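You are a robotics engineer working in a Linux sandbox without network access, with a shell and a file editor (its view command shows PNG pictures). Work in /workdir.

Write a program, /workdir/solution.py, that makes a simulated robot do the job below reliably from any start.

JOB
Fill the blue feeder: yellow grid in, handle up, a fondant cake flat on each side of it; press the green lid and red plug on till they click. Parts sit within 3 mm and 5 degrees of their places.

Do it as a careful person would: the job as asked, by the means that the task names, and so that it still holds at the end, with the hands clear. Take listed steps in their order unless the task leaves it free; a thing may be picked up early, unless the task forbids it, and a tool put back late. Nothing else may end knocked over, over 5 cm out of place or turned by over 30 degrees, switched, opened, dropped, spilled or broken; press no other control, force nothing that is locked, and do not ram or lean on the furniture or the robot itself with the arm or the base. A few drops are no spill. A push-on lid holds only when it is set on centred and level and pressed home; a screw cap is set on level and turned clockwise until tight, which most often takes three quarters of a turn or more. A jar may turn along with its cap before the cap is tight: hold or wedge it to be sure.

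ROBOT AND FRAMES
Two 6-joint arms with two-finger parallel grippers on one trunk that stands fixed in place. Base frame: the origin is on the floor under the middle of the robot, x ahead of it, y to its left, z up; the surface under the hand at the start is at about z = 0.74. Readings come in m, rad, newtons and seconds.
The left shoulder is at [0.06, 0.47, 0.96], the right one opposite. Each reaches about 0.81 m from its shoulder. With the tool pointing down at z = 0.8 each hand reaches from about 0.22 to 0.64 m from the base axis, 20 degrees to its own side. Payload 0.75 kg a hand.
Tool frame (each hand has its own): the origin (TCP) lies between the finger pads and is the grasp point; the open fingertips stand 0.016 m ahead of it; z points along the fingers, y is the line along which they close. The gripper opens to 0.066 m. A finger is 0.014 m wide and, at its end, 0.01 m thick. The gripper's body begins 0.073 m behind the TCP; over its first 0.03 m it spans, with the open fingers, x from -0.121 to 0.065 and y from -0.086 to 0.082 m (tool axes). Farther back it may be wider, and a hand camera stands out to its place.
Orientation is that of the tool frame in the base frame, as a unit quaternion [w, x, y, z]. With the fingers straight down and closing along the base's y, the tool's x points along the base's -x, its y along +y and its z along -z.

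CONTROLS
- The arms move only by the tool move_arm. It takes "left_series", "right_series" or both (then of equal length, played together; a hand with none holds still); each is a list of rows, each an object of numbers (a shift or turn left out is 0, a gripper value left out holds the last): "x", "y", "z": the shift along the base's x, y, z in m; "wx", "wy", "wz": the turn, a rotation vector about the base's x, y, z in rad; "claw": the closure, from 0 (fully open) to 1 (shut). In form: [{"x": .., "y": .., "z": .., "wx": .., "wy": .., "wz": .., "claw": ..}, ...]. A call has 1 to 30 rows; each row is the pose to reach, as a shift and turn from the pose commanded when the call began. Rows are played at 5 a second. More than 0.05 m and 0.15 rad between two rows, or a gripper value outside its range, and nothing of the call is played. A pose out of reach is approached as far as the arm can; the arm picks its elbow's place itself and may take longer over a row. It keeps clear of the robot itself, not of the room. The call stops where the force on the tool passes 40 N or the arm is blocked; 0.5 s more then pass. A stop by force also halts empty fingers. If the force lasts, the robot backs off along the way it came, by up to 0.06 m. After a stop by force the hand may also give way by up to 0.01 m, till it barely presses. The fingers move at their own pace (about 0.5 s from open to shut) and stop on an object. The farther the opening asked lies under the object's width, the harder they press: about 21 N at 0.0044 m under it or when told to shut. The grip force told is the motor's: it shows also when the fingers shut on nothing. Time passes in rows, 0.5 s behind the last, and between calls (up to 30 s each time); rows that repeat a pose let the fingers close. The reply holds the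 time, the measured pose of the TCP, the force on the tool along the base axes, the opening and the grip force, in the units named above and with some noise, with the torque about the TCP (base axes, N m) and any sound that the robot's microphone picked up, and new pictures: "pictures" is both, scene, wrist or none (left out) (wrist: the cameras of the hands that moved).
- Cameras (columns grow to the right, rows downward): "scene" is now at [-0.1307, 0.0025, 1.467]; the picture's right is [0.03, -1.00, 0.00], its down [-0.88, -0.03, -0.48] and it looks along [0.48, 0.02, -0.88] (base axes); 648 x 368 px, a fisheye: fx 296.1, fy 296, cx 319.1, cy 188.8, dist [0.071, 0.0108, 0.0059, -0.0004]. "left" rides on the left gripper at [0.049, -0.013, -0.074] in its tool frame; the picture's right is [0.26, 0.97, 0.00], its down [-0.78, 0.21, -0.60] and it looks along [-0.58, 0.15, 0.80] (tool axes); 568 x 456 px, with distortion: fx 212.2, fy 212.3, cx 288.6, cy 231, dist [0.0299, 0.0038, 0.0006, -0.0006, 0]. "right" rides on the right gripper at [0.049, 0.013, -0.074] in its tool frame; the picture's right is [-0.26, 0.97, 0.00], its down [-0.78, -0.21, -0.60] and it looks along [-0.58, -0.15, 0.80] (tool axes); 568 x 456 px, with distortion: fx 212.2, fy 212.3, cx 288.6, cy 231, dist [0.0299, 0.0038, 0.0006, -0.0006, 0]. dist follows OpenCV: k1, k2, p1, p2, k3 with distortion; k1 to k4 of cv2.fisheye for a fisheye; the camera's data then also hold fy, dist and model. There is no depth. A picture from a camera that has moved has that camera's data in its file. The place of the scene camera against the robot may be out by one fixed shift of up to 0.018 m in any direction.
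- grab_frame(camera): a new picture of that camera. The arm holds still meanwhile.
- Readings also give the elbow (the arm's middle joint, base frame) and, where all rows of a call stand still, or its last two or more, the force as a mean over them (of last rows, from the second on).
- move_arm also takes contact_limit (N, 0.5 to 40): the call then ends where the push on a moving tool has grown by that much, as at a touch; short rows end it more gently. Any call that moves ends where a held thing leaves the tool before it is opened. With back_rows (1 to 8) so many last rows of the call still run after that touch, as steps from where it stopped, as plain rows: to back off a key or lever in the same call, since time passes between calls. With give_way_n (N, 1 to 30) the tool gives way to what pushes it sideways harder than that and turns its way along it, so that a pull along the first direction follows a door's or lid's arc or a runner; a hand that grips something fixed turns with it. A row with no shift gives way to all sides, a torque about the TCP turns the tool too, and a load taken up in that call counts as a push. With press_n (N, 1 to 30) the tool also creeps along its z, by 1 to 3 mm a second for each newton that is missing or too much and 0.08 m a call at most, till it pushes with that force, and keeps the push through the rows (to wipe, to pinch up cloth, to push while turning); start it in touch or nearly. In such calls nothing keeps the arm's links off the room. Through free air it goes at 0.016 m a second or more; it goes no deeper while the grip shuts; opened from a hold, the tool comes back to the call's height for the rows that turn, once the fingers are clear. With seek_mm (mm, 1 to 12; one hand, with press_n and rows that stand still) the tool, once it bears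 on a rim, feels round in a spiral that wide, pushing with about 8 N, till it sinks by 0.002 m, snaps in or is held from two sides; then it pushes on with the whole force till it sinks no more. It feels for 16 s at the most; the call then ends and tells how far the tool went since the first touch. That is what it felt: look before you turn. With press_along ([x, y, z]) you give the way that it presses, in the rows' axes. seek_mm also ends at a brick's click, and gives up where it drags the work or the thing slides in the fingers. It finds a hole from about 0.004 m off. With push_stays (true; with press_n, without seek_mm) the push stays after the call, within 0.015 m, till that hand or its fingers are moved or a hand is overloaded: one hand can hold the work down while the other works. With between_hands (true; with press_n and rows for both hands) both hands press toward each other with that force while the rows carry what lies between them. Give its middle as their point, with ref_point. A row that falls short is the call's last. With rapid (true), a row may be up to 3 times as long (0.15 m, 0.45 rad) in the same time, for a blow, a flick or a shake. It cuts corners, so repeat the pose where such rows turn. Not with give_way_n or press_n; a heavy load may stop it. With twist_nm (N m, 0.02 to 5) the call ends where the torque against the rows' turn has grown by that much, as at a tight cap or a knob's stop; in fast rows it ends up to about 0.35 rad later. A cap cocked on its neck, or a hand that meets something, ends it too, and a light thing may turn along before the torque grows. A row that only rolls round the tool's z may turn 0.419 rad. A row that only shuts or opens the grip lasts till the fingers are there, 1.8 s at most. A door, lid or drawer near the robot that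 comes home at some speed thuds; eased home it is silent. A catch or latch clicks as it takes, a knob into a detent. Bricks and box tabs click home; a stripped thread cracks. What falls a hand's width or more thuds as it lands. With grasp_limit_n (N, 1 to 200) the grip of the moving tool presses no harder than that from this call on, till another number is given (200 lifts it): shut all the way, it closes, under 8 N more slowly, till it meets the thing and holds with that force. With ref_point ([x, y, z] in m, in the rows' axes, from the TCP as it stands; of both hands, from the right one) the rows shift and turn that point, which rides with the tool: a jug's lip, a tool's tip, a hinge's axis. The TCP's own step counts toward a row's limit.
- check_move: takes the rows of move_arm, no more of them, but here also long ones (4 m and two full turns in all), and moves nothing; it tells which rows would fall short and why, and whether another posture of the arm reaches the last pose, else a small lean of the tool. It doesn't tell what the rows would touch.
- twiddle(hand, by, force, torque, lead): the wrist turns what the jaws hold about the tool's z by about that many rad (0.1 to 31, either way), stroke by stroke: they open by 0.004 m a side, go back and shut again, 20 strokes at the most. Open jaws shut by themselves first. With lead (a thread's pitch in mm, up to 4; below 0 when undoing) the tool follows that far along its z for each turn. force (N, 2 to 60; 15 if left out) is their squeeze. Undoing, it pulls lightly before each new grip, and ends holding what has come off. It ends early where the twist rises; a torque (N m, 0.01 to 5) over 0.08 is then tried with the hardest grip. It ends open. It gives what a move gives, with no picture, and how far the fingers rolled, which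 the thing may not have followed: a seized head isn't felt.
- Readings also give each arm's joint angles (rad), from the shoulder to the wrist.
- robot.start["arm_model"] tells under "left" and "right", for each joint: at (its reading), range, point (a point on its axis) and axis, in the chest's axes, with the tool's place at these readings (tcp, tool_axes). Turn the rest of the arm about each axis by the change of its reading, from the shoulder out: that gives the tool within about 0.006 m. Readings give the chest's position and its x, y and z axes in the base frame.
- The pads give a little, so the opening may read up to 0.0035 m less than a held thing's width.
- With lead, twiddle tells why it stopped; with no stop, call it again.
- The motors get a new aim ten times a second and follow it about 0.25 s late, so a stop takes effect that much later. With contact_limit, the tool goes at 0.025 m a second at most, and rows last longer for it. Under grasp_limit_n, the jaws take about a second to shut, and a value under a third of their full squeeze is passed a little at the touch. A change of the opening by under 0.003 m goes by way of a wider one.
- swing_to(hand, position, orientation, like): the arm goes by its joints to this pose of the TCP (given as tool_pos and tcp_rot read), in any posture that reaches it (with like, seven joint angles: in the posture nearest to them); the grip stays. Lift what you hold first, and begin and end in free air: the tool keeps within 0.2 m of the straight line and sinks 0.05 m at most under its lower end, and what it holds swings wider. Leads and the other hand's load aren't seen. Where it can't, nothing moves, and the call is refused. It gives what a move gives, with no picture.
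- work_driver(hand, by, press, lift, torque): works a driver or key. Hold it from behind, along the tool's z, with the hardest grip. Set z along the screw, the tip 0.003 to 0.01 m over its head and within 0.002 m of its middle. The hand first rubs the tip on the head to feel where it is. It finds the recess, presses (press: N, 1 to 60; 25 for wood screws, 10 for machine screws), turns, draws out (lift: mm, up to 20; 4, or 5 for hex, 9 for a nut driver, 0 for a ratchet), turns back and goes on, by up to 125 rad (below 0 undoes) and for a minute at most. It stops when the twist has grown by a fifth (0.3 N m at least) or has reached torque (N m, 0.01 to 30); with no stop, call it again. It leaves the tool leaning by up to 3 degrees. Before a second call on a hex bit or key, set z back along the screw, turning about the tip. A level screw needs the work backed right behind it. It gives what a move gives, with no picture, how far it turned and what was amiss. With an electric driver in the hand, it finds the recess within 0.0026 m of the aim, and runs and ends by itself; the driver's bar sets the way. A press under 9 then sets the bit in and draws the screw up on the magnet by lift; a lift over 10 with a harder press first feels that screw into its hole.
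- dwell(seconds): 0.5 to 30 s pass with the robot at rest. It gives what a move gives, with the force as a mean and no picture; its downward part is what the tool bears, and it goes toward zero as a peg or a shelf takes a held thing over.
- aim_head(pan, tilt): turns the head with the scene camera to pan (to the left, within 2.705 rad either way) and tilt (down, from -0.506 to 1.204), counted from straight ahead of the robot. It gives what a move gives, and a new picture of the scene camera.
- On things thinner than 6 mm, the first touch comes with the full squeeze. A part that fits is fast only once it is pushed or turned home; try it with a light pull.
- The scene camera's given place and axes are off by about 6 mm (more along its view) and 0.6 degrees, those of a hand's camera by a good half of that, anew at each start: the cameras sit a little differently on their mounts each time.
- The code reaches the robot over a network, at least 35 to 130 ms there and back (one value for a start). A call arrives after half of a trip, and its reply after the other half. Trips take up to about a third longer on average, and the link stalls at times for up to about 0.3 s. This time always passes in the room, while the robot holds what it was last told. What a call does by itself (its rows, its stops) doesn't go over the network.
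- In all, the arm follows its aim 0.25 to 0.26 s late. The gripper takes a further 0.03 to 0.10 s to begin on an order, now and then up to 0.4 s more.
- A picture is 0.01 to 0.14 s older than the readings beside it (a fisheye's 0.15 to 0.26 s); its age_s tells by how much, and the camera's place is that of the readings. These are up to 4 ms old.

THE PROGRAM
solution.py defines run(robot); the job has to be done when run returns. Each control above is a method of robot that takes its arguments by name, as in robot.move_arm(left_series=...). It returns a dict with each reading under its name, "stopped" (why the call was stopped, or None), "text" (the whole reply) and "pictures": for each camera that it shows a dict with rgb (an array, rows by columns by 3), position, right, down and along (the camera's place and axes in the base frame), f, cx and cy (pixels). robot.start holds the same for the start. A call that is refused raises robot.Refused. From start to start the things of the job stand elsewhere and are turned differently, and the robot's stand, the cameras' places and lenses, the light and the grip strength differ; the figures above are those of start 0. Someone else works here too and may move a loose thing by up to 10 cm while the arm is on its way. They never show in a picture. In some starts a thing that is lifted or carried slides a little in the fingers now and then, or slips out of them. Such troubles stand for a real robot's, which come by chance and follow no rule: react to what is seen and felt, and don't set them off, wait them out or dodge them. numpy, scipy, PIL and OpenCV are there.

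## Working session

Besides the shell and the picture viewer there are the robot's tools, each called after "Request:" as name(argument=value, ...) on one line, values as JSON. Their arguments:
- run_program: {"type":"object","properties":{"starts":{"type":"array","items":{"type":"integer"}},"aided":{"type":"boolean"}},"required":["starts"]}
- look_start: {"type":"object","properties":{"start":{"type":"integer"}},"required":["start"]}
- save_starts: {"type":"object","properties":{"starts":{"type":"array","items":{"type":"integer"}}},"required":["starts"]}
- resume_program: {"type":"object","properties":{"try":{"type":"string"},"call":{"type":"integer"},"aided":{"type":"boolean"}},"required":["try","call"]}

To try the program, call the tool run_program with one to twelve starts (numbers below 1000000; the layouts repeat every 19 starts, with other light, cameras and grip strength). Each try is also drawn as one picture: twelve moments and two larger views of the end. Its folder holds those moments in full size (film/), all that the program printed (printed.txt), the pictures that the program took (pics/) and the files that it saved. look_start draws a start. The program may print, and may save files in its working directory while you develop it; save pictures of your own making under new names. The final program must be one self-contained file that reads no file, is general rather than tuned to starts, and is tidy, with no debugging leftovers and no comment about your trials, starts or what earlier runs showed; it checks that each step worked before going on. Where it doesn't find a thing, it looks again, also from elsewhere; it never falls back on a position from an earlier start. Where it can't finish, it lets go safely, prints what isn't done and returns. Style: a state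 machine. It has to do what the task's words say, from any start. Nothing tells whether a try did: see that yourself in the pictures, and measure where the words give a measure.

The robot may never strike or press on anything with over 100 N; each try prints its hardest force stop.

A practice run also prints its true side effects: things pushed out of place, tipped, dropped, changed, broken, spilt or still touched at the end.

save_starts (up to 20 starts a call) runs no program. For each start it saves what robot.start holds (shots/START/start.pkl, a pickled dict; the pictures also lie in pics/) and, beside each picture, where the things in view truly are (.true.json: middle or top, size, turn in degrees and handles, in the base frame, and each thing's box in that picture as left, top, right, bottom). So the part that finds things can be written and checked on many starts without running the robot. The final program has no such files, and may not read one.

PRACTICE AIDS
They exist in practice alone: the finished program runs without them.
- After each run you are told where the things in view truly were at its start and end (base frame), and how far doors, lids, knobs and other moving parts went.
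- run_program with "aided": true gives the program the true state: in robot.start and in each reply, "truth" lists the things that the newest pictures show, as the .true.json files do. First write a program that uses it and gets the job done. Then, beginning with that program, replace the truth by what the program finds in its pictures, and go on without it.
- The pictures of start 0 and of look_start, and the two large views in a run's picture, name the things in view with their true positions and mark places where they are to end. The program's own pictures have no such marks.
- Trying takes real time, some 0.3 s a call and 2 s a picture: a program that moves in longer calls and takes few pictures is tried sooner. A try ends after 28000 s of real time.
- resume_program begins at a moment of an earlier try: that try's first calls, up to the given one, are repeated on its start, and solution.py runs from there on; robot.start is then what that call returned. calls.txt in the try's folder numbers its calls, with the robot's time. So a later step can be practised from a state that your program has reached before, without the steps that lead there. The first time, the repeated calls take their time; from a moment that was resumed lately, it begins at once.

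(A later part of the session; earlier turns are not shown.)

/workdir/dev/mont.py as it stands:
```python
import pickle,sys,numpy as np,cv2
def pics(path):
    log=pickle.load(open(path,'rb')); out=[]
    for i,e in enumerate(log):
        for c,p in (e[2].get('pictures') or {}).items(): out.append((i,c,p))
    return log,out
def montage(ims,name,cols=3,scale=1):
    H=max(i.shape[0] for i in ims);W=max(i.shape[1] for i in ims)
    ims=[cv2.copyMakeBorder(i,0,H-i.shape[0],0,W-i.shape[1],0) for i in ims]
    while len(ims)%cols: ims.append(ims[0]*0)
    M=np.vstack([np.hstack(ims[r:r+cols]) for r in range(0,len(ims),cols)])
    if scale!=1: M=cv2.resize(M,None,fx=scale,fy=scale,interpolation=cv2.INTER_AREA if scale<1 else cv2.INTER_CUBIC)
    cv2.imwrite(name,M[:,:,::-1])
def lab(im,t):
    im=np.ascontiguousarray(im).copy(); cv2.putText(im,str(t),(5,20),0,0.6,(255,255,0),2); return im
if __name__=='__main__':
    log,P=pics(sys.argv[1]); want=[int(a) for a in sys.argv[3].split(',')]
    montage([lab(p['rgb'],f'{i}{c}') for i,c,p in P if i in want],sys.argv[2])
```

```bash
cd /workdir; ls -la . dev my | head -100; cat dev/p1_geom.py dev/p2_shapes.py dev/p2b_parts.py
```

```text
.:
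total 36
drwxr-xr-x  8 agent agent 4096 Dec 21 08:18 .
drwxr-xr-x 22 root  root  4096 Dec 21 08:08 ..
drwxr-xr-x  2 agent agent 4096 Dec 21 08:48 dev
drwxr-xr-x  2 agent agent 4096 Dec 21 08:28 my
drwxr-xr-x  2 agent agent 4096 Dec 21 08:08 pics
drwxr-xr-x  6 agent agent 4096 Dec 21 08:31 runs
drwxr-xr-x 21 agent agent 4096 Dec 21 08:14 shots
-rw-r--r--  1 agent agent 3368 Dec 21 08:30 solution.py
drwxr-xr-x  3 agent agent 4096 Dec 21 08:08 start0

dev:
total 100
drwxr-xr-x 2 agent agent  4096 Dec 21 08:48 .
drwxr-xr-x 8 agent agent  4096 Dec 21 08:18 ..
-rw-r--r-- 1 agent agent  3196 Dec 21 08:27 cal.py
-rw-r--r-- 1 agent agent  1136 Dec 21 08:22 kin0.py
-rw-r--r-- 1 agent agent   786 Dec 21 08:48 lib.py
-rw-r--r-- 1 agent agent   971 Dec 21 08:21 mont.py
-rw-r--r-- 1 agent agent  1830 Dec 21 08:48 p1_geom.py
-rw-r--r-- 1 agent agent  4667 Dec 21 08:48 p2_shapes.py
-rw-r--r-- 1 agent agent  1203 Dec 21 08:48 p2b_parts.py
-rw-r--r-- 1 agent agent 11377 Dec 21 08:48 p3_view.py
-rw-r--r-- 1 agent agent  2930 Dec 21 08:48 p4_search.py
-rw-r--r-- 1 agent agent  5107 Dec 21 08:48 p5_arm.py
-rw-r--r-- 1 agent agent  8148 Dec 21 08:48 p6_belief.py
-rw-r--r-- 1 agent agent   857 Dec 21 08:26 t1.py
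-rw-r--r-- 1 agent agent  3313 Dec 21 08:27 t2.py
-rw-r--r-- 1 agent agent  1386 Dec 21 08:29 t3.py
-rw-r--r-- 1 agent agent  1502 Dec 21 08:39 t4.py
-rw-r--r-- 1 agent agent  3344 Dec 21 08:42 t5.py
-rw-r--r-- 1 agent agent  1474 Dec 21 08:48 t6.py
-rw-r--r-- 1 agent agent  2049 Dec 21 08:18 xlib.py

my:
total 16864
drwxr-xr-x 2 agent agent    4096 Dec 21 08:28 .
drwxr-xr-x 8 agent agent    4096 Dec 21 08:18 ..
-rw-r--r-- 1 agent agent 2661404 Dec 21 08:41 a.png
-rw-r--r-- 1 agent agent 2046998 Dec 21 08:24 b.png
-rw-r--r-- 1 agent agent    6162 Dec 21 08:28 ba3.pkl
-rw-r--r-- 1 agent agent    5610 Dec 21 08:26 cams3.pkl
-rw-r--r-- 1 agent agent 2929710 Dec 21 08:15 left.png
-rw-r--r-- 1 agent agent 3083270 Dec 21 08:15 right.png
-rw-r--r-- 1 agent agent 3438810 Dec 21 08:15 scenes0.png
-rw-r--r-- 1 agent agent 3075803 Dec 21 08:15 scenes1.png
import collections
import itertools

import cv2
import numpy as np
from scipy.spatial.transform import Rotation

MM = 0.001
DEG = np.pi / 180
TABLE = 0.74
UP = np.array([0.0, 0.0, 1.0])


# ------------------------------------------------------------------ poses

def turn(vector):
    return cv2.Rodrigues(np.asarray(vector, float))[0]


def turn_vector(matrix):
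    return Rotation.from_matrix(matrix).as_rotvec()


def pose(position=(0, 0, 0), rotation=np.eye(3)):
    result = np.eye(4)
    result[:3, :3], result[:3, 3] = rotation, position
    return result


def flat_pose(x, y, z, yaw=0.0):
    return pose((x, y, z), turn(UP * yaw))


def inverse(p):
    return pose(-p[:3, :3].T @ p[:3, 3], p[:3, :3].T)


def apply(p, points):
    return np.asarray(points) @ p[:3, :3].T + p[:3, 3]


def nudged(p, step):
    """The pose shifted by step[:3] and turned about its own origin by step[3:]."""
    return pose(p[:3, 3] + step[:3], turn(step[3:]) @ p[:3, :3])


def difference(a, b):
    """The step that nudges b onto a."""
    return np.r_[a[:3, 3] - b[:3, 3], turn_vector(a[:3, :3] @ b[:3, :3].T)]


def yaw_of(p):
    return np.arctan2(p[1, 0], p[0, 0])


def wrapped(angle, period=2 * np.pi):
    return (angle + period / 2) % period - period / 2


def unit(vectors):
    return vectors / np.maximum(np.linalg.norm(vectors, axis=-1, keepdims=True), 1e-12)


def orthonormal(matrix):
    u, _, v = np.linalg.svd(matrix)
    return u @ v


def angle_about(axis, a, b):
    """The turn about axis that takes a toward b."""
    return np.arctan2(np.linalg.det([axis, a, b]), a @ b - (a @ axis) * (b @ axis))


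def variances(shift, angle):
    """A pose's covariance from spreads in mm and degrees, each one number or three."""
    return np.diag(np.r_[np.broadcast_to(shift, 3) * MM, np.broadcast_to(angle, 3) * DEG] ** 2)


# ------------------------------------------------------------------ shapes

class Shape:
    """A part as boxes and upright drums, with sample points along its edges.

    Its origin is the middle of its underside. Lengths are given in mm.
    """

    SPACING = 3.0

    def __init__(self, colour, extent=(0, 0, 0)):
        self.colour = colour
        self.half_length, self.half_width, self.height = np.array(extent) * MM
        self.boxes, self.drums, self.samples = [], [], []

    def _add(self, points, tangent, normal_a, normal_b, rounding, mark):
        columns = [np.broadcast_to(c, points.shape) for c in (points * MM, tangent, normal_a, normal_b)]
        extras = np.broadcast_to([rounding * MM, mark], (len(points), 2))
        self.samples.append(np.hstack(columns + [extras]))

    def _line(self, start, end, normal_a, normal_b, rounding=0.0, mark=0, spacing=SPACING):
        length = np.linalg.norm(end - start)
        if length > 6:
            steps = np.linspace(2.5, length - 2.5, max(2, int(length / spacing)))
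            tangent = (end - start) / length
            self._add(start + steps[:, None] * tangent, tangent, normal_a, normal_b, rounding, mark)

    def _circle(self, radius, z, outward, upward, rounding=0.0, mark=0):
        angles = np.linspace(0, 2 * np.pi, 60, endpoint=False)
        radial = np.c_[np.cos(angles), np.sin(angles), 0 * angles]
        self._add(radial * radius + UP * z, np.cross(UP, radial), radial * outward, UP * upward, rounding, mark)

    def box(self, xs, ys, zs, rounding=0.0):
        bounds, axes = np.array([xs, ys, zs], float), np.eye(3)
        self.boxes.append(bounds.T * MM)
        for along, i, j in itertools.product(range(3), (0, 1), (0, 1)):
            a, b = (along + 1) % 3, (along + 2) % 3
            corner = axes[a] * bounds[a, i] + axes[b] * bounds[b, j]
            ends = [corner + axes[along] * value for value in bounds[along]]
            self._line(*ends, axes[a] * (2 * i - 1), axes[b] * (2 * j - 1), rounding)
        return self

    def drum(self, radius, zs, rounding=(0.0, 0.0)):
        self.drums.append(np.array([radius, *zs]) * MM)
        self._circle(radius, zs[0], 1, -1, rounding[0])
        self._circle(radius, zs[1], 1, 1, rounding[1])
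        return self

    def slot(self, xs, ys, z):
        """The outline of an opening in a level face."""
        corners = np.array([[xs[0], ys[0], z], [xs[1], ys[0], z], [xs[1], ys[1], z], [xs[0], ys[1], z]], float)
        for start, end in zip(corners, np.roll(corners, -1, 0)):
            self._line(start, end, np.cross(UP, unit(end - start)), UP, mark=1, spacing=7.0)
        return self

    def bore(self, radius, z):
        self._circle(radius, z, -1, 1, mark=1)
        return self

    def edges(self, eye):
        """Edge samples, with the outlines of the drums as seen from eye."""
        rows = list(self.samples)
        reach, bearing = np.hypot(*eye[:2]), np.arctan2(eye[1], eye[0])
        for radius, low, high in self.drums:
            for side in (-1, 1) if reach > radius * 1.1 else ():
                angle = bearing + side * np.arccos(radius / reach)
                radial = np.array([np.cos(angle), np.sin(angle), 0])
                rows.append([np.r_[radial * radius + UP * z, UP, radial, radial, 0, 0]
                             for z in np.linspace(low + 2 * MM, high - 2 * MM, 7)])
        return np.vstack(rows)

    def hit(self, eye, rays):
        """How far each ray goes till it meets the shape, and which face it meets."""
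        depth, face = np.full(len(rays), np.inf), np.zeros(len(rays), int)
        rays = np.where(np.abs(rays) < 1e-9, 1e-9, rays)

        def keep(near, far, faces):
            nearer = (near <= far) & (near > 0) & (near < depth)
            depth[nearer], face[nearer] = near[nearer], faces[nearer]

        for low, high in self.boxes:
            a, b = (low - eye) / rays, (high - eye) / rays
            near = np.minimum(a, b)
            keep(near.max(1), np.maximum(a, b).min(1), near.argmax(1))
        for radius, low, high in self.drums:
            square, half = (rays[:, :2] ** 2).sum(1), rays[:, :2] @ eye[:2]
            root = half ** 2 - square * (eye[:2] @ eye[:2] - radius ** 2)
            spread = np.sqrt(np.maximum(root, 0))
            a, b = (low - eye[2]) / rays[:, 2], (high - eye[2]) / rays[:, 2]
            side, cap = (-half - spread) / square, np.minimum(a, b)
            far = np.where(root > 0, np.minimum((spread - half) / square, np.maximum(a, b)), -np.inf)
            keep(np.maximum(side, cap), far, np.where(cap > side, 2, 3))
        return depth, face


def span(half):
    return -half, half


def feeder_shape():
    shape = Shape('blue', (58, 66, 54)).box(span(55.5), span(63.5), (0, 3))
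    for side in (-1, 1):
        shape.box(sorted((side * 55.5, side * 58)), span(66), (0, 54))
        shape.box(span(58), sorted((side * 63.5, side * 66)), (0, 54))
        shape.slot(span(40), sorted((side * 17.5, side * 43.5)), 3)
    return shape


def grid_shape():
    shape = Shape('yellow', (54, 62, 45)).box(span(54), span(62), (0, 2.7)).box(span(40), span(2), (1, 45), 1.5)
    for side, row, column in itertools.product((-1, 1), range(6), (-34, 0, 34)):
        y = side * (10.3 + 8 * row)
        shape.slot((column - 14.5, column + 14.5), (y - 2.2, y + 2.2), 2.7)
    return shape


FEEDER, GRID, LID, PLUG = 'feeder', 'grid', 'lid', 'plug'
CAKES = ('first cake', 'second cake')
CAKE_SHAPE = Shape('cream', (50, 21, 38)).box(span(50), span(21), (0, 38), 2.5)
SHAPES = {
    FEEDER: feeder_shape(),
    LID: Shape('green', (61.5, 69.5, 28)).box(span(61.5), span(69.5), (0, 10.5)).drum(18.5, (10.5, 28), (0, 1.5))
    .bore(10.3, 28),
    GRID: grid_shape(),
    CAKES[0]: CAKE_SHAPE,
    CAKES[1]: CAKE_SHAPE,
    PLUG: Shape('red', (15, 15, 23)).drum(15, (8, 23), (1, 2)).drum(9, (0, 8)),
}
```

```bash
cd /workdir; cat dev/p3_view.py dev/p4_search.py
```

```text
# ------------------------------------------------------------------ pictures

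def ramp(value, low, high):
    return np.clip((value - low) / (high - low), 0, 1)


class View:
    """One picture with its lens, its place as read, and maps of the parts' colours."""

    def __init__(self, picture, white=None):
        self.rgb = picture['rgb'].astype(np.float32)
        self.size = np.array(self.rgb.shape[1::-1])
        self.focal = np.array([picture['f'], picture['fy']])
        self.centre = np.array([picture['cx'], picture['cy']])
        self.dist = np.asarray(picture['dist'], float)
        self.fisheye = picture['model'] == 'fisheye'
        axes = np.c_[picture['right'], picture['down'], picture['along']]
        self.read_pose = pose(picture['position'], orthonormal(axes))
        self.smooth = cv2.GaussianBlur(self.rgb, (0, 0), 0.7)
        self.white = self._table_tint() if white is None else white
        red, green, blue = np.moveaxis(np.log(self.smooth / self.white + 10), 2, 0)
        self.light = green
        self.cream = 2 * green - red - blue
        self.maps = {
            'blue': ramp(np.minimum(blue - red, 2 * (blue - green)), 0.15, 0.35),
            'green': ramp(np.minimum(green - red, green - blue), 0.08, 0.22),
            'yellow': ramp(green - blue - 2 * np.maximum(red - green - 0.2, 0), 0.3, 0.6) * ramp(red - green, -0.15, 0),
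            'red': ramp(red - green - np.maximum(green - blue, 0), 0.25, 0.5),
        }
        grey = 1 - np.max(list(self.maps.values()), axis=0)
        self.dark = grey * ramp(-green, -np.log(72), -np.log(55))
        self.maps['cream'] = grey * (1 - self.dark)
        self.maps['black'] = grey * ramp(-green, -np.log(110), -np.log(80))

    def _table_tint(self):
        pixels = self.smooth[::3, ::3].reshape(-1, 3)
        pale = pixels[(pixels.min(1) > 80) & (pixels.max(1) < 245) & (pixels.min(1) > 0.66 * pixels.max(1))]
        return np.median(pale / pale[:, 1:2], axis=0).astype(np.float32) if len(pale) > 50 else np.ones(3, np.float32)

    def _distort(self, xy):
        square = (xy ** 2).sum(-1, keepdims=True)
        if self.fisheye:
            radius = np.sqrt(square) + 1e-12
            angle = np.arctan(radius)
            return xy / radius * angle * (1 + sum(k * angle ** (2 * i + 2) for i, k in enumerate(self.dist)))
        k1, k2, p1, p2, k3 = self.dist
        square = np.minimum(square, 5.0)
        x, y = xy[..., :1], xy[..., 1:]
        skew = np.concatenate([2 * p1 * x * y + p2 * (square + 2 * x * x),
                               p1 * (square + 2 * y * y) + 2 * p2 * x * y], -1)
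        return xy * (1 + square * (k1 + square * (k2 + square * k3))) + skew

    def project(self, points):
        """Pixels of points given in the camera's frame; far outside for what lies behind it."""
        depth = points[..., 2:]
        pixels = self._distort(points[..., :2] / np.maximum(depth, 1e-3)) * self.focal + self.centre
        return np.where(depth > 5 * MM, pixels, -1e3)

    def rays(self, pixels):
        goal = (np.asarray(pixels, float) - self.centre) / self.focal
        xy = goal.copy()
        for _ in range(25 if self.fisheye else 8):
            xy = xy * (np.linalg.norm(goal, axis=-1, keepdims=True) + 1e-9) / (
                np.linalg.norm(self._distort(xy), axis=-1, keepdims=True) + 1e-9)
        xy = xy + (not self.fisheye) * (goal - self._distort(xy))
        return unit(np.concatenate([xy, np.ones_like(xy[..., :1])], -1))

    def inside(self, pixels, margin=0):
        return ((pixels >= margin) & (pixels <= self.size - 1 - margin)).all(-1)

    @staticmethod
    def sample(image, pixels):
        """The image's values at a two-dimensional array of pixels."""
        return cv2.remap(image, pixels.astype(np.float32), None, cv2.INTER_LINEAR, borderMode=cv2.BORDER_REPLICATE)


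OUTLINE, CREASE, MARK = range(3)
Sighting = collections.namedtuple('Sighting', 'place information pull edges support')


def first_hits(bodies, rays):
    """For rays from the camera: depth, index of the body met (-1 for none) and its face."""
    depth, body, face = np.full(len(rays), np.inf), np.full(len(rays), -1), np.zeros(len(rays), int)
    for index, (shape, place) in enumerate(bodies):
        d, f = shape.hit(inverse(place)[:3, 3], rays @ place[:3, :3])
        nearer = d < depth
        depth[nearer], body[nearer], face[nearer] = d[nearer], index, f[nearer]
    return depth, body, face


def expected_edges(view, bodies, index):
    """Where the edges of one of the bodies (shape, pose in the camera's frame) should show.

    Returns points in the body's frame, their pixels, outward normals in the picture and kinds.
    """
    shape, place = bodies[index]
    eye = inverse(place)[:3, 3]
    rows = shape.edges(eye)
    rows = rows[view.inside(view.project(apply(place, rows[:, :3])), 5)]
    points, tangent, a, b = (rows[:, i:i + 3] for i in (0, 3, 6, 9))
    rounding, mark = rows[:, 12:13], rows[:, 13] > 0
    sight = unit(points - eye)
    depth = np.linalg.norm(points - eye, axis=1)
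    across = unit(np.cross(tangent, sight))
    across *= np.where((across * np.where(mark[:, None], a, a + b)).sum(1) < 0, -1, 1)[:, None]
    probes = np.vstack([unit(sight + across * offset / view.focal[0]) for offset in (-2.5, -0.1, 0.1, 2.5)])
    depths, met, faces = (found.reshape(4, -1) for found in first_hits(bodies, probes @ place[:3, :3].T))
    body_in, body_0, body_1, body_out = met
    face_in, face_0, face_1, face_out = faces
    nearest = depths[1:3].min(0)
    shows = (nearest > depth - 1.5 * MM) & (body_0 == index) & (body_in == index)
    shows &= np.abs((sight * tangent).sum(1)) < 0.97
    outline = ~mark & (body_1 != index) & (body_out != index)
    within = (body_1 == index) & (body_out == index) & (face_in == face_0) & (face_out == face_1)
    crease = ~mark & within & (face_0 != face_1) & (nearest < depth + 3 * MM)
    keep = shows & (outline | crease | (mark & within & ((sight * b).sum(1) < -0.35)))
    facing = ((sight * a).sum(1) < 0) & ((sight * b).sum(1) < 0)
    points = points + rounding * (np.where(facing[:, None], unit(a + b), across) - a - b)
    points, tangent, across = points[keep], tangent[keep], across[keep]
    pixels = view.project(apply(place, points))
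    along = unit(view.project(apply(place, points + tangent * 1e-4)) - pixels)
    normals = along[:, ::-1] * [1, -1]
    normals *= np.sign((normals * (view.project(apply(place, points + across * 1e-4)) - pixels)).sum(1))[:, None]
    kinds = np.where(outline, OUTLINE, np.where(mark, MARK, CREASE))[keep]
    return points, pixels, normals, kinds


def find_edges(view, colour, pixels, normals, kinds, reach):
    """Searches along each normal for the edge. Returns its offset in pixels and a weight."""
    pad = 5
    offsets = np.arange(-2 * reach - pad, 2 * reach + pad + 1) / 2
    line = pixels[:, None] + normals[:, None] * offsets[:, None]
    aside = normals[:, None, ::-1] * [1, -1]
    profile = sum(view.sample(view.smooth, line + aside * shift) for shift in (-1, 0, 1)) / 3
    own, dark = view.sample(view.maps[colour], line), view.sample(view.dark, line)
    count = len(offsets) - 2 * pad

    def at(values, shift):
        return values[:, pad + shift:pad + shift + count]

    slope = np.gradient(profile, axis=1) * 2
    strength = np.linalg.norm(slope, axis=2)
    peak = (at(strength, 0) >= at(strength, -1)) & (at(strength, 0) > at(strength, 1))
    inner, outer = at(own, -4), at(own, 4)
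    if colour == 'cream':
        tint = view.sample(view.cream, line)
        fits = inner * np.maximum(1 - outer, ramp(at(tint, -5) - at(tint, 5), 0.0, 0.04))
    else:
        fits = inner * (1 - outer)
    fits = np.where((kinds == OUTLINE)[:, None], fits, inner * outer)
    darker = at(slope[..., 0] + slope[..., 1], 0) < 0
    fits = np.where((kinds == MARK)[:, None], inner * np.maximum(darker, 1 - outer), fits)
    fits = fits * view.inside(at(line, 0), 3) * ramp(at(strength, 0), 1.5, 5.0)
    score = peak * fits * np.minimum(at(strength, 0), 25) ** 0.5 * np.exp(-0.7 * (offsets[pad:-pad] / reach) ** 2)
    best, rows = score.argmax(1), np.arange(len(pixels))
    before, middle, after = (at(strength, shift)[rows, best] for shift in (-1, 0, 1))
    fine = np.clip(0.5 * (after - before) / np.maximum(2 * middle - before - after, 1e-6), -0.5, 0.5)
    weight = (score[rows, best] > 0) * ramp(fits[rows, best], 0.3, 0.7)
    return offsets[pad:-pad][best] + fine / 2, weight, at(dark, 5)[rows, best]


def edge_slopes(view, place, points, normals):
    """Pixels of a body's points, and how they move along the normals as its pose is nudged."""
    seen = apply(place, points)
    pixels = view.project(seen)
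    by_shift = np.stack([((view.project(seen + axis * 1e-5) - pixels) * normals).sum(1) / 1e-5
                         for axis in np.eye(3)], 1)
    return pixels, np.c_[by_shift, np.cross(seen - place[:3, 3], by_shift)]


def fit_pose(view, place, prior, spread, points, targets, normals, weights, reach):
    """Robustly moves a pose so that its points fall on the edges found. Also returns the information."""
    stiffness = np.linalg.inv(spread)
    for _ in range(4):
        pixels, slopes = edge_slopes(view, place, points, normals)
        misses = ((pixels - targets) * normals).sum(1)
        weighted = slopes.T * weights / (1 + (misses / (reach / 4)) ** 2) * min(1, 3 / reach) ** 2
        information, pull = weighted @ slopes, weighted @ misses
        step = -np.linalg.solve(information + stiffness, pull + stiffness @ difference(place, prior))
        place = nudged(place, step)
    return place, information, pull + information @ step, misses


def track(view, bodies, index, spread):
    """Fits one of the bodies to the picture, starting from its pose, which has the covariance spread."""
    bodies = list(bodies)
    shape, prior = bodies[index]
    place, reach, last_rounds = prior, None, 2
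    while last_rounds:
        bodies[index] = shape, place
        points, pixels, normals, kinds = expected_edges(view, bodies, index)
        if len(points) < 12:
            return None
        if reach is None:
            slopes = edge_slopes(view, place, points, normals)[1]
            reach = int(np.clip(2 * np.percentile(np.sqrt(((slopes @ spread) * slopes).sum(1)), 75), 4, 36))
        offsets, weights, hidden = find_edges(view, shape.colour, pixels, normals, kinds, reach)
        if reach > 4 and shape.colour != 'cream' and (weights[kinds == OUTLINE] > 0.5).sum() > 25:
            weights = weights * (kinds == OUTLINE)
        weights = weights * (1 - hidden * (kinds == OUTLINE))
        spacing = Shape.SPACING * MM * view.focal[0] / np.linalg.norm(apply(place, points), axis=1)
        trust = weights * np.minimum(spacing / 4, 1) * np.array([1.0, 0.4, 0.4])[kinds]
        place, information, pull, misses = fit_pose(
            view, place, prior, spread, points, pixels + normals * offsets[:, None], normals, trust, reach)
        last_rounds -= reach == 2
        reach = max(2, int(reach * 0.7))
    covered = view.sample(view.dark, pixels[:, None] + normals[:, None] * [[-2.5], [2.5]]).max(1) > 0.5
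    counted = ~covered & ((kinds == OUTLINE) | (kinds == MARK))
    matched = (weights > 0.3) & (np.abs(misses) < 1.0)
    return Sighting(place, information, pull, int(matched.sum()), (matched & counted).sum() / (counted.sum() + 5))


# ------------------------------------------------------------------ searching the table

CELL = 2.5 * MM
SEARCH_CENTRE, SEARCH_RADIUS = np.array([0.46, 0.05]), 0.62
SEARCH_XS, SEARCH_YS = (0.15, 0.78), (-0.52, 0.62)


def rectangle_scores(evidence, length, width, weakest_side):
    """For each cell, how much a rectangle of that many cells stands out from its four sides."""
    band = 4
    inside = cv2.blur(evidence, (length - 2, width - 2))
    flank, end = cv2.blur(evidence, (length - 2, band - 1)), cv2.blur(evidence, (band - 1, width - 2))
    sides = [np.roll(strip, sign * (size + band) // 2, axis)
             for strip, size, axis in ((flank, width, 0), (end, length, 1)) for sign in (-1, 1)]
    mean = inside - sum(sides) / 4
    return 0.7 * (inside - np.max(sides, axis=0)) + 0.3 * np.minimum(mean, 0.3) if weakest_side else mean


def likely_places(view, camera, shape, count):
    """Poses on the table at which the picture looks most like that shape, best first."""
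    cream = shape.colour == 'cream'
    height = {'cream': shape.height, 'red': 0.018, 'blue': 0.027}.get(shape.colour, 0.006)
    half = int(SEARCH_RADIUS / CELL)
    x, y = np.meshgrid(*(centre + np.arange(-half, half + 1) * CELL for centre in SEARCH_CENTRE))
    pixels = view.project(apply(inverse(camera), np.stack([x, y, np.full_like(x, TABLE + height)], -1)))
    own = view.sample(view.maps[shape.colour], pixels) * view.inside(pixels)
    if cream:
        tone = view.sample(view.light + 1.5 * view.cream, pixels)
        level = np.median(tone[own > 0.9]) if (own > 0.9).any() else 0
        coarse = np.clip((np.where(own > 0.9, tone, level) - level) * 200 + 128, 0, 255).astype(np.uint8)
        relief = tone - level - (cv2.medianBlur(coarse, 61).astype(np.float32) - 128) / 200
        evidence = np.where(own > 0.9, np.clip(relief, -0.05, 0.3), -0.05).astype(np.float32)
    else:
        evidence = own.astype(np.float32)
    length, width = (2 * int(size / CELL) + 1 for size in (shape.half_length, shape.half_width))
    best, best_yaw = np.zeros_like(evidence), np.zeros_like(evidence)
    for degrees in range(0, 180, 180 if shape.colour == 'red' else 6):
        rotation = cv2.getRotationMatrix2D((half, half), degrees, 1)
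        scores = rectangle_scores(cv2.warpAffine(evidence, rotation, x.shape), length, width, cream)
        scores = cv2.warpAffine(scores, rotation, x.shape, flags=cv2.INTER_LINEAR | cv2.WARP_INVERSE_MAP)
        best_yaw[scores > best] = degrees * DEG
        best = np.maximum(best, scores)
    best *= (x > SEARCH_XS[0]) & (x < SEARCH_XS[1]) & (y > SEARCH_YS[0]) & (y < SEARCH_YS[1])
    places = []
    while len(places) < count and best.max() > (0.04 if cream else 0.25):
        at = np.unravel_index(best.argmax(), best.shape)
        places.append(flat_pose(x[at], y[at], TABLE, best_yaw[at]))
        best[np.hypot(x - x[at], y - y[at]) < 2 * shape.half_width] = 0
    return places
```

```bash
cd /workdir; cat dev/p5_arm.py dev/p6_belief.py; cat dev/lib.py dev/t6.py
```

```text
# ------------------------------------------------------------------ arms

SIDES = ('left', 'right')
PAD = pose((3.6 * MM, 0, 9.5 * MM))  # the hand's frame, between the pads 6 mm behind the fingertips, in the tool's
PLAY = np.array([3.0, 16.0, 9.0, 4.0, 6.0, 4.0]) * 1e-3  # how far friction lets each joint trail its command
OPEN = 0.066


def nominal_mount(side):
    sign = 1 if side == 'left' else -1
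    axes = np.c_[[0.26 * sign, 0.97, 0], [-0.78, 0.21 * sign, -0.6], [-0.58, 0.15 * sign, 0.8]]
    return inverse(PAD) @ pose((0.049, -0.013 * sign, -0.074), orthonormal(axes))


def calibrate_mount(view, side, opening):
    """The hand camera's pose in the hand's frame, from the outlines of the open fingers. None if they don't show."""
    points, tangents, outward = [], [], []
    for sign in (-1, 1):
        inner = opening / MM / 2 + 0.35
        lines = (((5, inner + 1.7, 5.7), (0.266, 0.253, -1), np.linspace(3, 24, 12), (1, 1, 0)),
                 ((0, inner, 5.7), (1, 0, 0), np.linspace(-2.4, 2.4, 6), (0, -1, 1)),
                 ((-5, inner, 5.7), (-0.266, 0.057, -1), np.linspace(3, 36, 12), (-1, -1, 0)))
        for start, direction, steps, out in lines:
            for step in steps:
                points.append((start + step * np.array(direction)) * [1, sign, 1] * MM)
                tangents.append(np.array(direction) * [1, sign, 1])
                outward.append(np.array(out) * [1, sign, 1])
    points, tangents, outward = map(np.array, (points, tangents, outward))
    place = prior = inverse(nominal_mount(side))
    for reach in (26, 24, 16, 8, 4, 2):
        pixels = view.project(apply(place, points))
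        normals = unit(view.project(apply(place, points + tangents * 1e-4)) - pixels)[:, ::-1] * [1, -1]
        normals *= np.sign((normals * (view.project(apply(place, points + outward * 1e-4)) - pixels)).sum(1))[:, None]
        offsets, weights, _ = find_edges(view, 'black', pixels, normals, np.full(len(points), OUTLINE), reach)
        place, _, _, misses = fit_pose(view, place, prior, variances(6, 0.3), points,
                                       pixels + normals * offsets[:, None], normals, weights * 3, reach)
    return inverse(place) if ((weights > 0.5) & (np.abs(misses) < 0.7)).sum() > 0.8 * len(points) else None


class Arm:
    """One arm's kinematics and its latest readings."""

    JOINTS = [0, 1, 3, 4, 5, 6]

    def __init__(self, side, start):
        model = start['arm_model'][side]
        chest = pose(start['chest position'], orthonormal(np.array(start['chest axes']).T))
        self.side = side
        self.rest = np.array(model['at'])[self.JOINTS]
        self.limits = np.array(model['range'])[self.JOINTS]
        self.points = apply(chest, model['point'])[self.JOINTS]
        self.axes = unit(np.array(model['axis'])[self.JOINTS] @ chest[:3, :3].T)
        self.tool = chest @ pose(model['tcp'], orthonormal(np.array(model['tool_axes']).T))
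        self.shoulder = self.points[1]
        self.play = np.zeros(6)
        self.read(start)

    def read(self, reply):
        self.joints = np.array(reply[f'{self.side}_joint angles'])[self.JOINTS]
        self.opening = reply[f'{self.side}_width']

    def forward(self, joints):
        rotation, shift = np.eye(3), np.zeros(3)
        for axis, point, change in zip(self.axes, self.points, joints - self.rest):
            step = turn(axis * change)
            shift, rotation = shift + rotation @ (point - step @ point), rotation @ step
        return pose(shift, rotation) @ self.tool

    def jacobian(self, joints):
        here = self.forward(joints)
        return np.array([difference(self.forward(joints + step * 1e-5), here) for step in np.eye(6)]).T / 1e-5

    def wrist(self, tool):
        return apply(tool @ inverse(self.tool), self.points[4])

    def solve(self, tool):
        """The joints for a pose of the tool, elbow up and wrist bent down; None beyond the arm's length."""
        waist, lift, bend, twist, pitch, roll = self.axes
        upper, fore = self.points[2] - self.shoulder, self.points[4] - self.points[2]
        goal = self.wrist(tool) - self.shoulder
        cosine = (goal @ goal - upper @ upper - fore @ fore) / (2 * np.linalg.norm(upper) * np.linalg.norm(fore))
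        if abs(cosine) > 0.995:
            return None
        change = np.zeros(6)
        change[0] = angle_about(waist, upper + fore, goal)
        change[2] = np.arccos(cosine) - angle_about(bend, upper, fore)
        change[1] = angle_about(lift, upper + turn(bend * change[2]) @ fore, turn(-waist * change[0]) @ goal)
        arm = turn(waist * change[0]) @ turn(lift * change[1]) @ turn(bend * change[2])
        remaining = arm.T @ tool[:3, :3] @ self.tool[:3, :3].T
        change[4] = np.arccos(np.clip(twist @ remaining @ roll, -1, 1)) - angle_about(pitch, twist, roll)
        change[3] = angle_about(twist, turn(pitch * change[4]) @ roll, remaining @ roll)
        remaining = turn(-pitch * change[4]) @ turn(-twist * change[3]) @ remaining
        change[5] = angle_about(roll, pitch, remaining @ pitch)
        return wrapped(self.rest + change)


# ------------------------------------------------------------------ belief

class Belief:
    """A Kalman estimate of the arms' reading errors, the scene camera's pose and the parts' poses.

    A part's pose is kept relative to its parent: the table (None), a hand or another part.
    """

    def __init__(self, arms):
        self.arms = arms
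        self.mounts = {side: nominal_mount(side) for side in SIDES}
        self.parents = {}
        self.values, self.blocks = {}, {}
        names = [side + kind for side in SIDES for kind in (' joints', ' pad')] + ['scene', *SHAPES]
        for index, name in enumerate(names):
            self.blocks[name] = slice(6 * index, 6 * index + 6)
        self.cov = np.zeros((6 * len(names), 6 * len(names)))
        for side in SIDES:
            self._reset(side + ' joints', np.zeros(6), np.diag((np.array([1, 1.2, 1.2, 3, 2, 2.5]) * DEG) ** 2))
            self._reset(side + ' pad', PAD, variances(3.5, 0.5))

    def _reset(self, name, value, spread):
        block = self.blocks[name]
        self.cov[block, :] = self.cov[:, block] = 0
        self.cov[block, block], self.values[name] = spread, value

    def loosen(self, name, spread):
        self.cov[self.blocks[name], self.blocks[name]] += spread

    def set_scene_camera(self, read_pose):
        self._reset('scene', read_pose, variances(10, 0.7))

    def set_mount(self, side, mount):
        self.mounts[side] = mount
        self._reset(side + ' pad', PAD, variances(1.2, 0.5))

    def arm_moved(self, side, change):
        """The readings' errors drift with the posture."""
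        drift = np.array([1.5, 2.5, 3, 4, 4, 4]) ** 2 * 1e-6 * np.abs(change).max()
        self.loosen(side + ' joints', np.diag(drift + (np.abs(change) > 0) * 0.7e-3 ** 2 + 0.2e-3 ** 2))

    def put(self, name, place, parent, spread):
        """Starts a part afresh at that pose in the base frame."""
        self.parents[name] = parent
        self._reset(name, inverse(self.place(parent)) @ place, spread)

    def forget(self, name):
        self.parents.pop(name, None)

    def place(self, name, values=None):
        """The pose of a part or a hand in the base frame."""
        values = values or self.values
        if name is None:
            return np.eye(4)
        if name in SIDES:
            return self.arms[name].forward(self.arms[name].joints + values[name + ' joints']) @ values[name + ' pad']
        return self.place(self.parents[name], values) @ values[name]

    def camera(self, name, values=None):
        return (values or self.values)['scene'] if name == 'scene' else self.place(name, values) @ self.mounts[name]

    def joints_for(self, side, hand):
        """The readings at which the hand truly has that pose, or None."""
        joints = self.arms[side].solve(hand @ inverse(self.values[side + ' pad']))
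        return None if joints is None else joints - self.values[side + ' joints']

    def hand_at(self, side, joints):
        return self.arms[side].forward(joints + self.values[side + ' joints']) @ self.values[side + ' pad']

    def _chain(self, name):
        if name is None or name == 'scene':
            return [name] if name else []
        return [name + ' joints', name + ' pad'] if name in SIDES else [name] + self._chain(self.parents[name])

    @staticmethod
    def _stepped(value, step):
        return value + step if value.ndim == 1 else nudged(value, step)

    def relative(self, camera, name):
        """A part's pose in a camera's frame, and how it changes with the whole estimate."""
        def seen(values):
            return inverse(self.camera(camera, values)) @ self.place(name, values)

        here, slopes = seen(self.values), np.zeros((6, len(self.cov)))
        for key in set(self._chain(camera)) ^ set(self._chain(name)):
            for index, step in enumerate(np.eye(6) * 1e-5):
                moved = seen({**self.values, key: self._stepped(self.values[key], step)})
                slopes[:, self.blocks[key].start + index] = difference(moved, here) / 1e-5
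        return here, slopes

    def leeway(self, name):
        """How far a part may have been moved or have slid unnoticed, in its parent's frame."""
        if self.parents[name] is None:
            return variances((7, 7, 0), (0, 0, 5))
        return variances(3, 4) if self.parents[name] in SIDES else variances(1, 1)

    def expectation(self, camera, name):
        """The covariance within which a camera should search for a part."""
        slopes = self.relative(camera, name)[1]
        own = slopes[:, self.blocks[name]]
        return slopes @ self.cov @ slopes.T + own @ self.leeway(name) @ own.T + variances(0.7, 0.4)

    def fuse(self, camera, name, sighting):
        """Takes a sighting in. One that surprises is put down to the part having moved."""
        scale = np.r_[np.ones(3), np.full(3, 20.0)]
        strengths, directions = np.linalg.eigh(sighting.information * np.outer(scale, scale))
        roots, directions = np.sqrt(strengths[strengths > 1e3]), directions[:, strengths > 1e3]
        whiten = (directions * roots).T / scale
        offset = directions.T @ (sighting.pull * scale) / roots
        noise = np.eye(len(roots)) + whiten @ variances(0.08, 0.08) @ whiten.T
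        start, step, surprise = dict(self.values), np.zeros(len(self.cov)), 0.0
        for round_ in range(3):
            here, slopes = self.relative(camera, name)
            slopes = whiten @ slopes
            miss = slopes @ step - whiten @ difference(here, sighting.place) - offset
            if round_ == 0:
                surprise = miss @ np.linalg.solve(slopes @ self.cov @ slopes.T + noise, miss)
                if surprise > 30:
                    self.loosen(name, self.leeway(name))
                    if camera in SIDES:
                        self.arm_moved(camera, np.full(6, 0.3))
            gain = self.cov @ slopes.T @ np.linalg.inv(slopes @ self.cov @ slopes.T + noise)
            step = gain @ miss
            self.values = {key: self._stepped(value, step[self.blocks[key]]) for key, value in start.items()}
        self.cov -= gain @ slopes @ self.cov
        self.cov = (self.cov + self.cov.T) / 2
        return surprise

    def bodies(self, camera):
        """The names of the known parts, and their shapes and poses in a camera's frame."""
        to_camera = inverse(self.camera(camera))
        names = list(self.parents)
        return names, [(SHAPES[name], to_camera @ self.place(name)) for name in names]

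    def sight(self, camera, view, name):
        names, bodies = self.bodies(camera)
        return track(view, bodies, names.index(name), self.expectation(camera, name))

    def search(self, camera, view, name):
        """Searches the whole table for a part; if it is found, it is put there. Returns the sighting or None."""
        shape, found = SHAPES[name], []
        yaws = {'blue': range(0, 180, 30), 'cream': (0,), 'red': (0,)}.get(shape.colour, (0, 90))
        spread = variances((8, 8, 0.1), (0.1, 0.1, 0.1 if name == PLUG else 12))
        self.forget(name)
        twins = [self.place(other)[:3, 3] for other in self.parents if SHAPES[other] is shape]
        for place in likely_places(view, self.camera(camera), shape, 4 if name in CAKES else 2):
            if any(np.linalg.norm(place[:3, 3] - twin) < 0.035 for twin in twins):
                continue
            for yaw in yaws:
                turned = place @ flat_pose(0, 0, 0, yaw * DEG)
                self.put(name, turned, None, spread)
                sighting = self.sight(camera, view, name)
                if sighting and sighting.support > 0.5 and sighting.edges > 25:
                    found.append((sighting, turned))
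            if found and name not in CAKES:
                break
        self.forget(name)
        if not found:
            return None
        sighting = max(found, key=lambda entry: entry[0].support)[0]
        place = self.camera(camera) @ sighting.place
        self.put(name, flat_pose(*place[:2, 3], TABLE, yaw_of(place)), None, spread * np.r_[10, 10, 1, 1, 1, 1])
        self.fuse(camera, name, sighting)
        return sighting

import sys,pickle,json,time,glob
for f in ('p1_geom','p2_shapes','p2b_parts','p3_view','p4_search','p5_arm','p6_belief'): exec(compile(open(f'/workdir/dev/{f}.py').read(),f,'exec'))
from mont import *
np.set_printoptions(precision=2,suppress=True,linewidth=200)
TN={'fondant feeder':FEEDER,'bee grid':GRID,'feeder lid':LID,'vent plug':PLUG,'fondant cake':'cake'}
def draw(view,bodies,s=2,g=.8):
    im=cv2.resize((255*(view.rgb/255)**g).astype(np.uint8),None,fx=s,fy=s,interpolation=cv2.INTER_CUBIC)
    for i in range(len(bodies)):
        try: pts,px,n,k=expected_edges(view,bodies,i)
        except Exception: continue
        for p,kk in zip(px,k): cv2.circle(im,tuple(np.round(((p+.5)*s-.5)*8).astype(int)),7,[(255,0,255),(0,255,255),(255,0,0)][kk],-1,cv2.LINE_AA,3)
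    return im
exec(open('/workdir/dev/lib.py').read())
for i in map(int,sys.argv[1:]):
    s=pickle.load(open(f'shots/{i}/start.pkl','rb')); t0=time.time()
    arms={h:Arm(h,s) for h in SIDES}; B=Belief(arms)
    truth=[t for c in('scene','left','right') for t in json.load(open(f'shots/{i}/pics/000_{c}.true.json'))['things'] if t['name'] in TN]
    V={c:View(p) for c,p in s['pictures'].items()}; B.set_scene_camera(V['scene'].read_pose)
    out=f'{i}: '
    for h in SIDES:
        m=calibrate_mount(V[h],h,arms[h].opening)
        if m is None: out+=f'[no mount {h}] '
        else: B.set_mount(h,m)
    for n in SHAPES:
        g=B.search('scene',V['scene'],n)
        if g is None: out+=f'| {n} MISSING '; continue
        p=B.place(n); t=min([t for t in truth if TN[t['name']] in n],key=lambda t:np.linalg.norm(p[:2,3]-t['centre'][:2]))
        out+=f"| {n[:4]} {g.support:.2f} {np.linalg.norm(p[:2,3]-t['centre'][:2])*1e3:.0f}mm {0 if n==PLUG else wrapped(yaw_of(p)-t['yaw']*DEG,np.pi)/DEG:.0f}d "
    out+='\n    '
    for h in SIDES:
        for n in list(B.parents):
            g=B.sight(h,V[h],n)
            if g and g.edges>25:
                su=B.fuse(h,n,g) if g.support>0.5 else -1
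                out+=f'{h[0]}:{n[:4]} {g.support:.2f}/{g.edges}/{su:.0f} '
    print(out,'%.1fs'%(time.time()-t0))
    q=arms['left'].joints+np.random.randn(6)*.2
    assert np.abs(arms['left'].solve(arms['left'].forward(q))-q).max()<3e-3,(arms['left'].solve(arms['left'].forward(q))-q)
```

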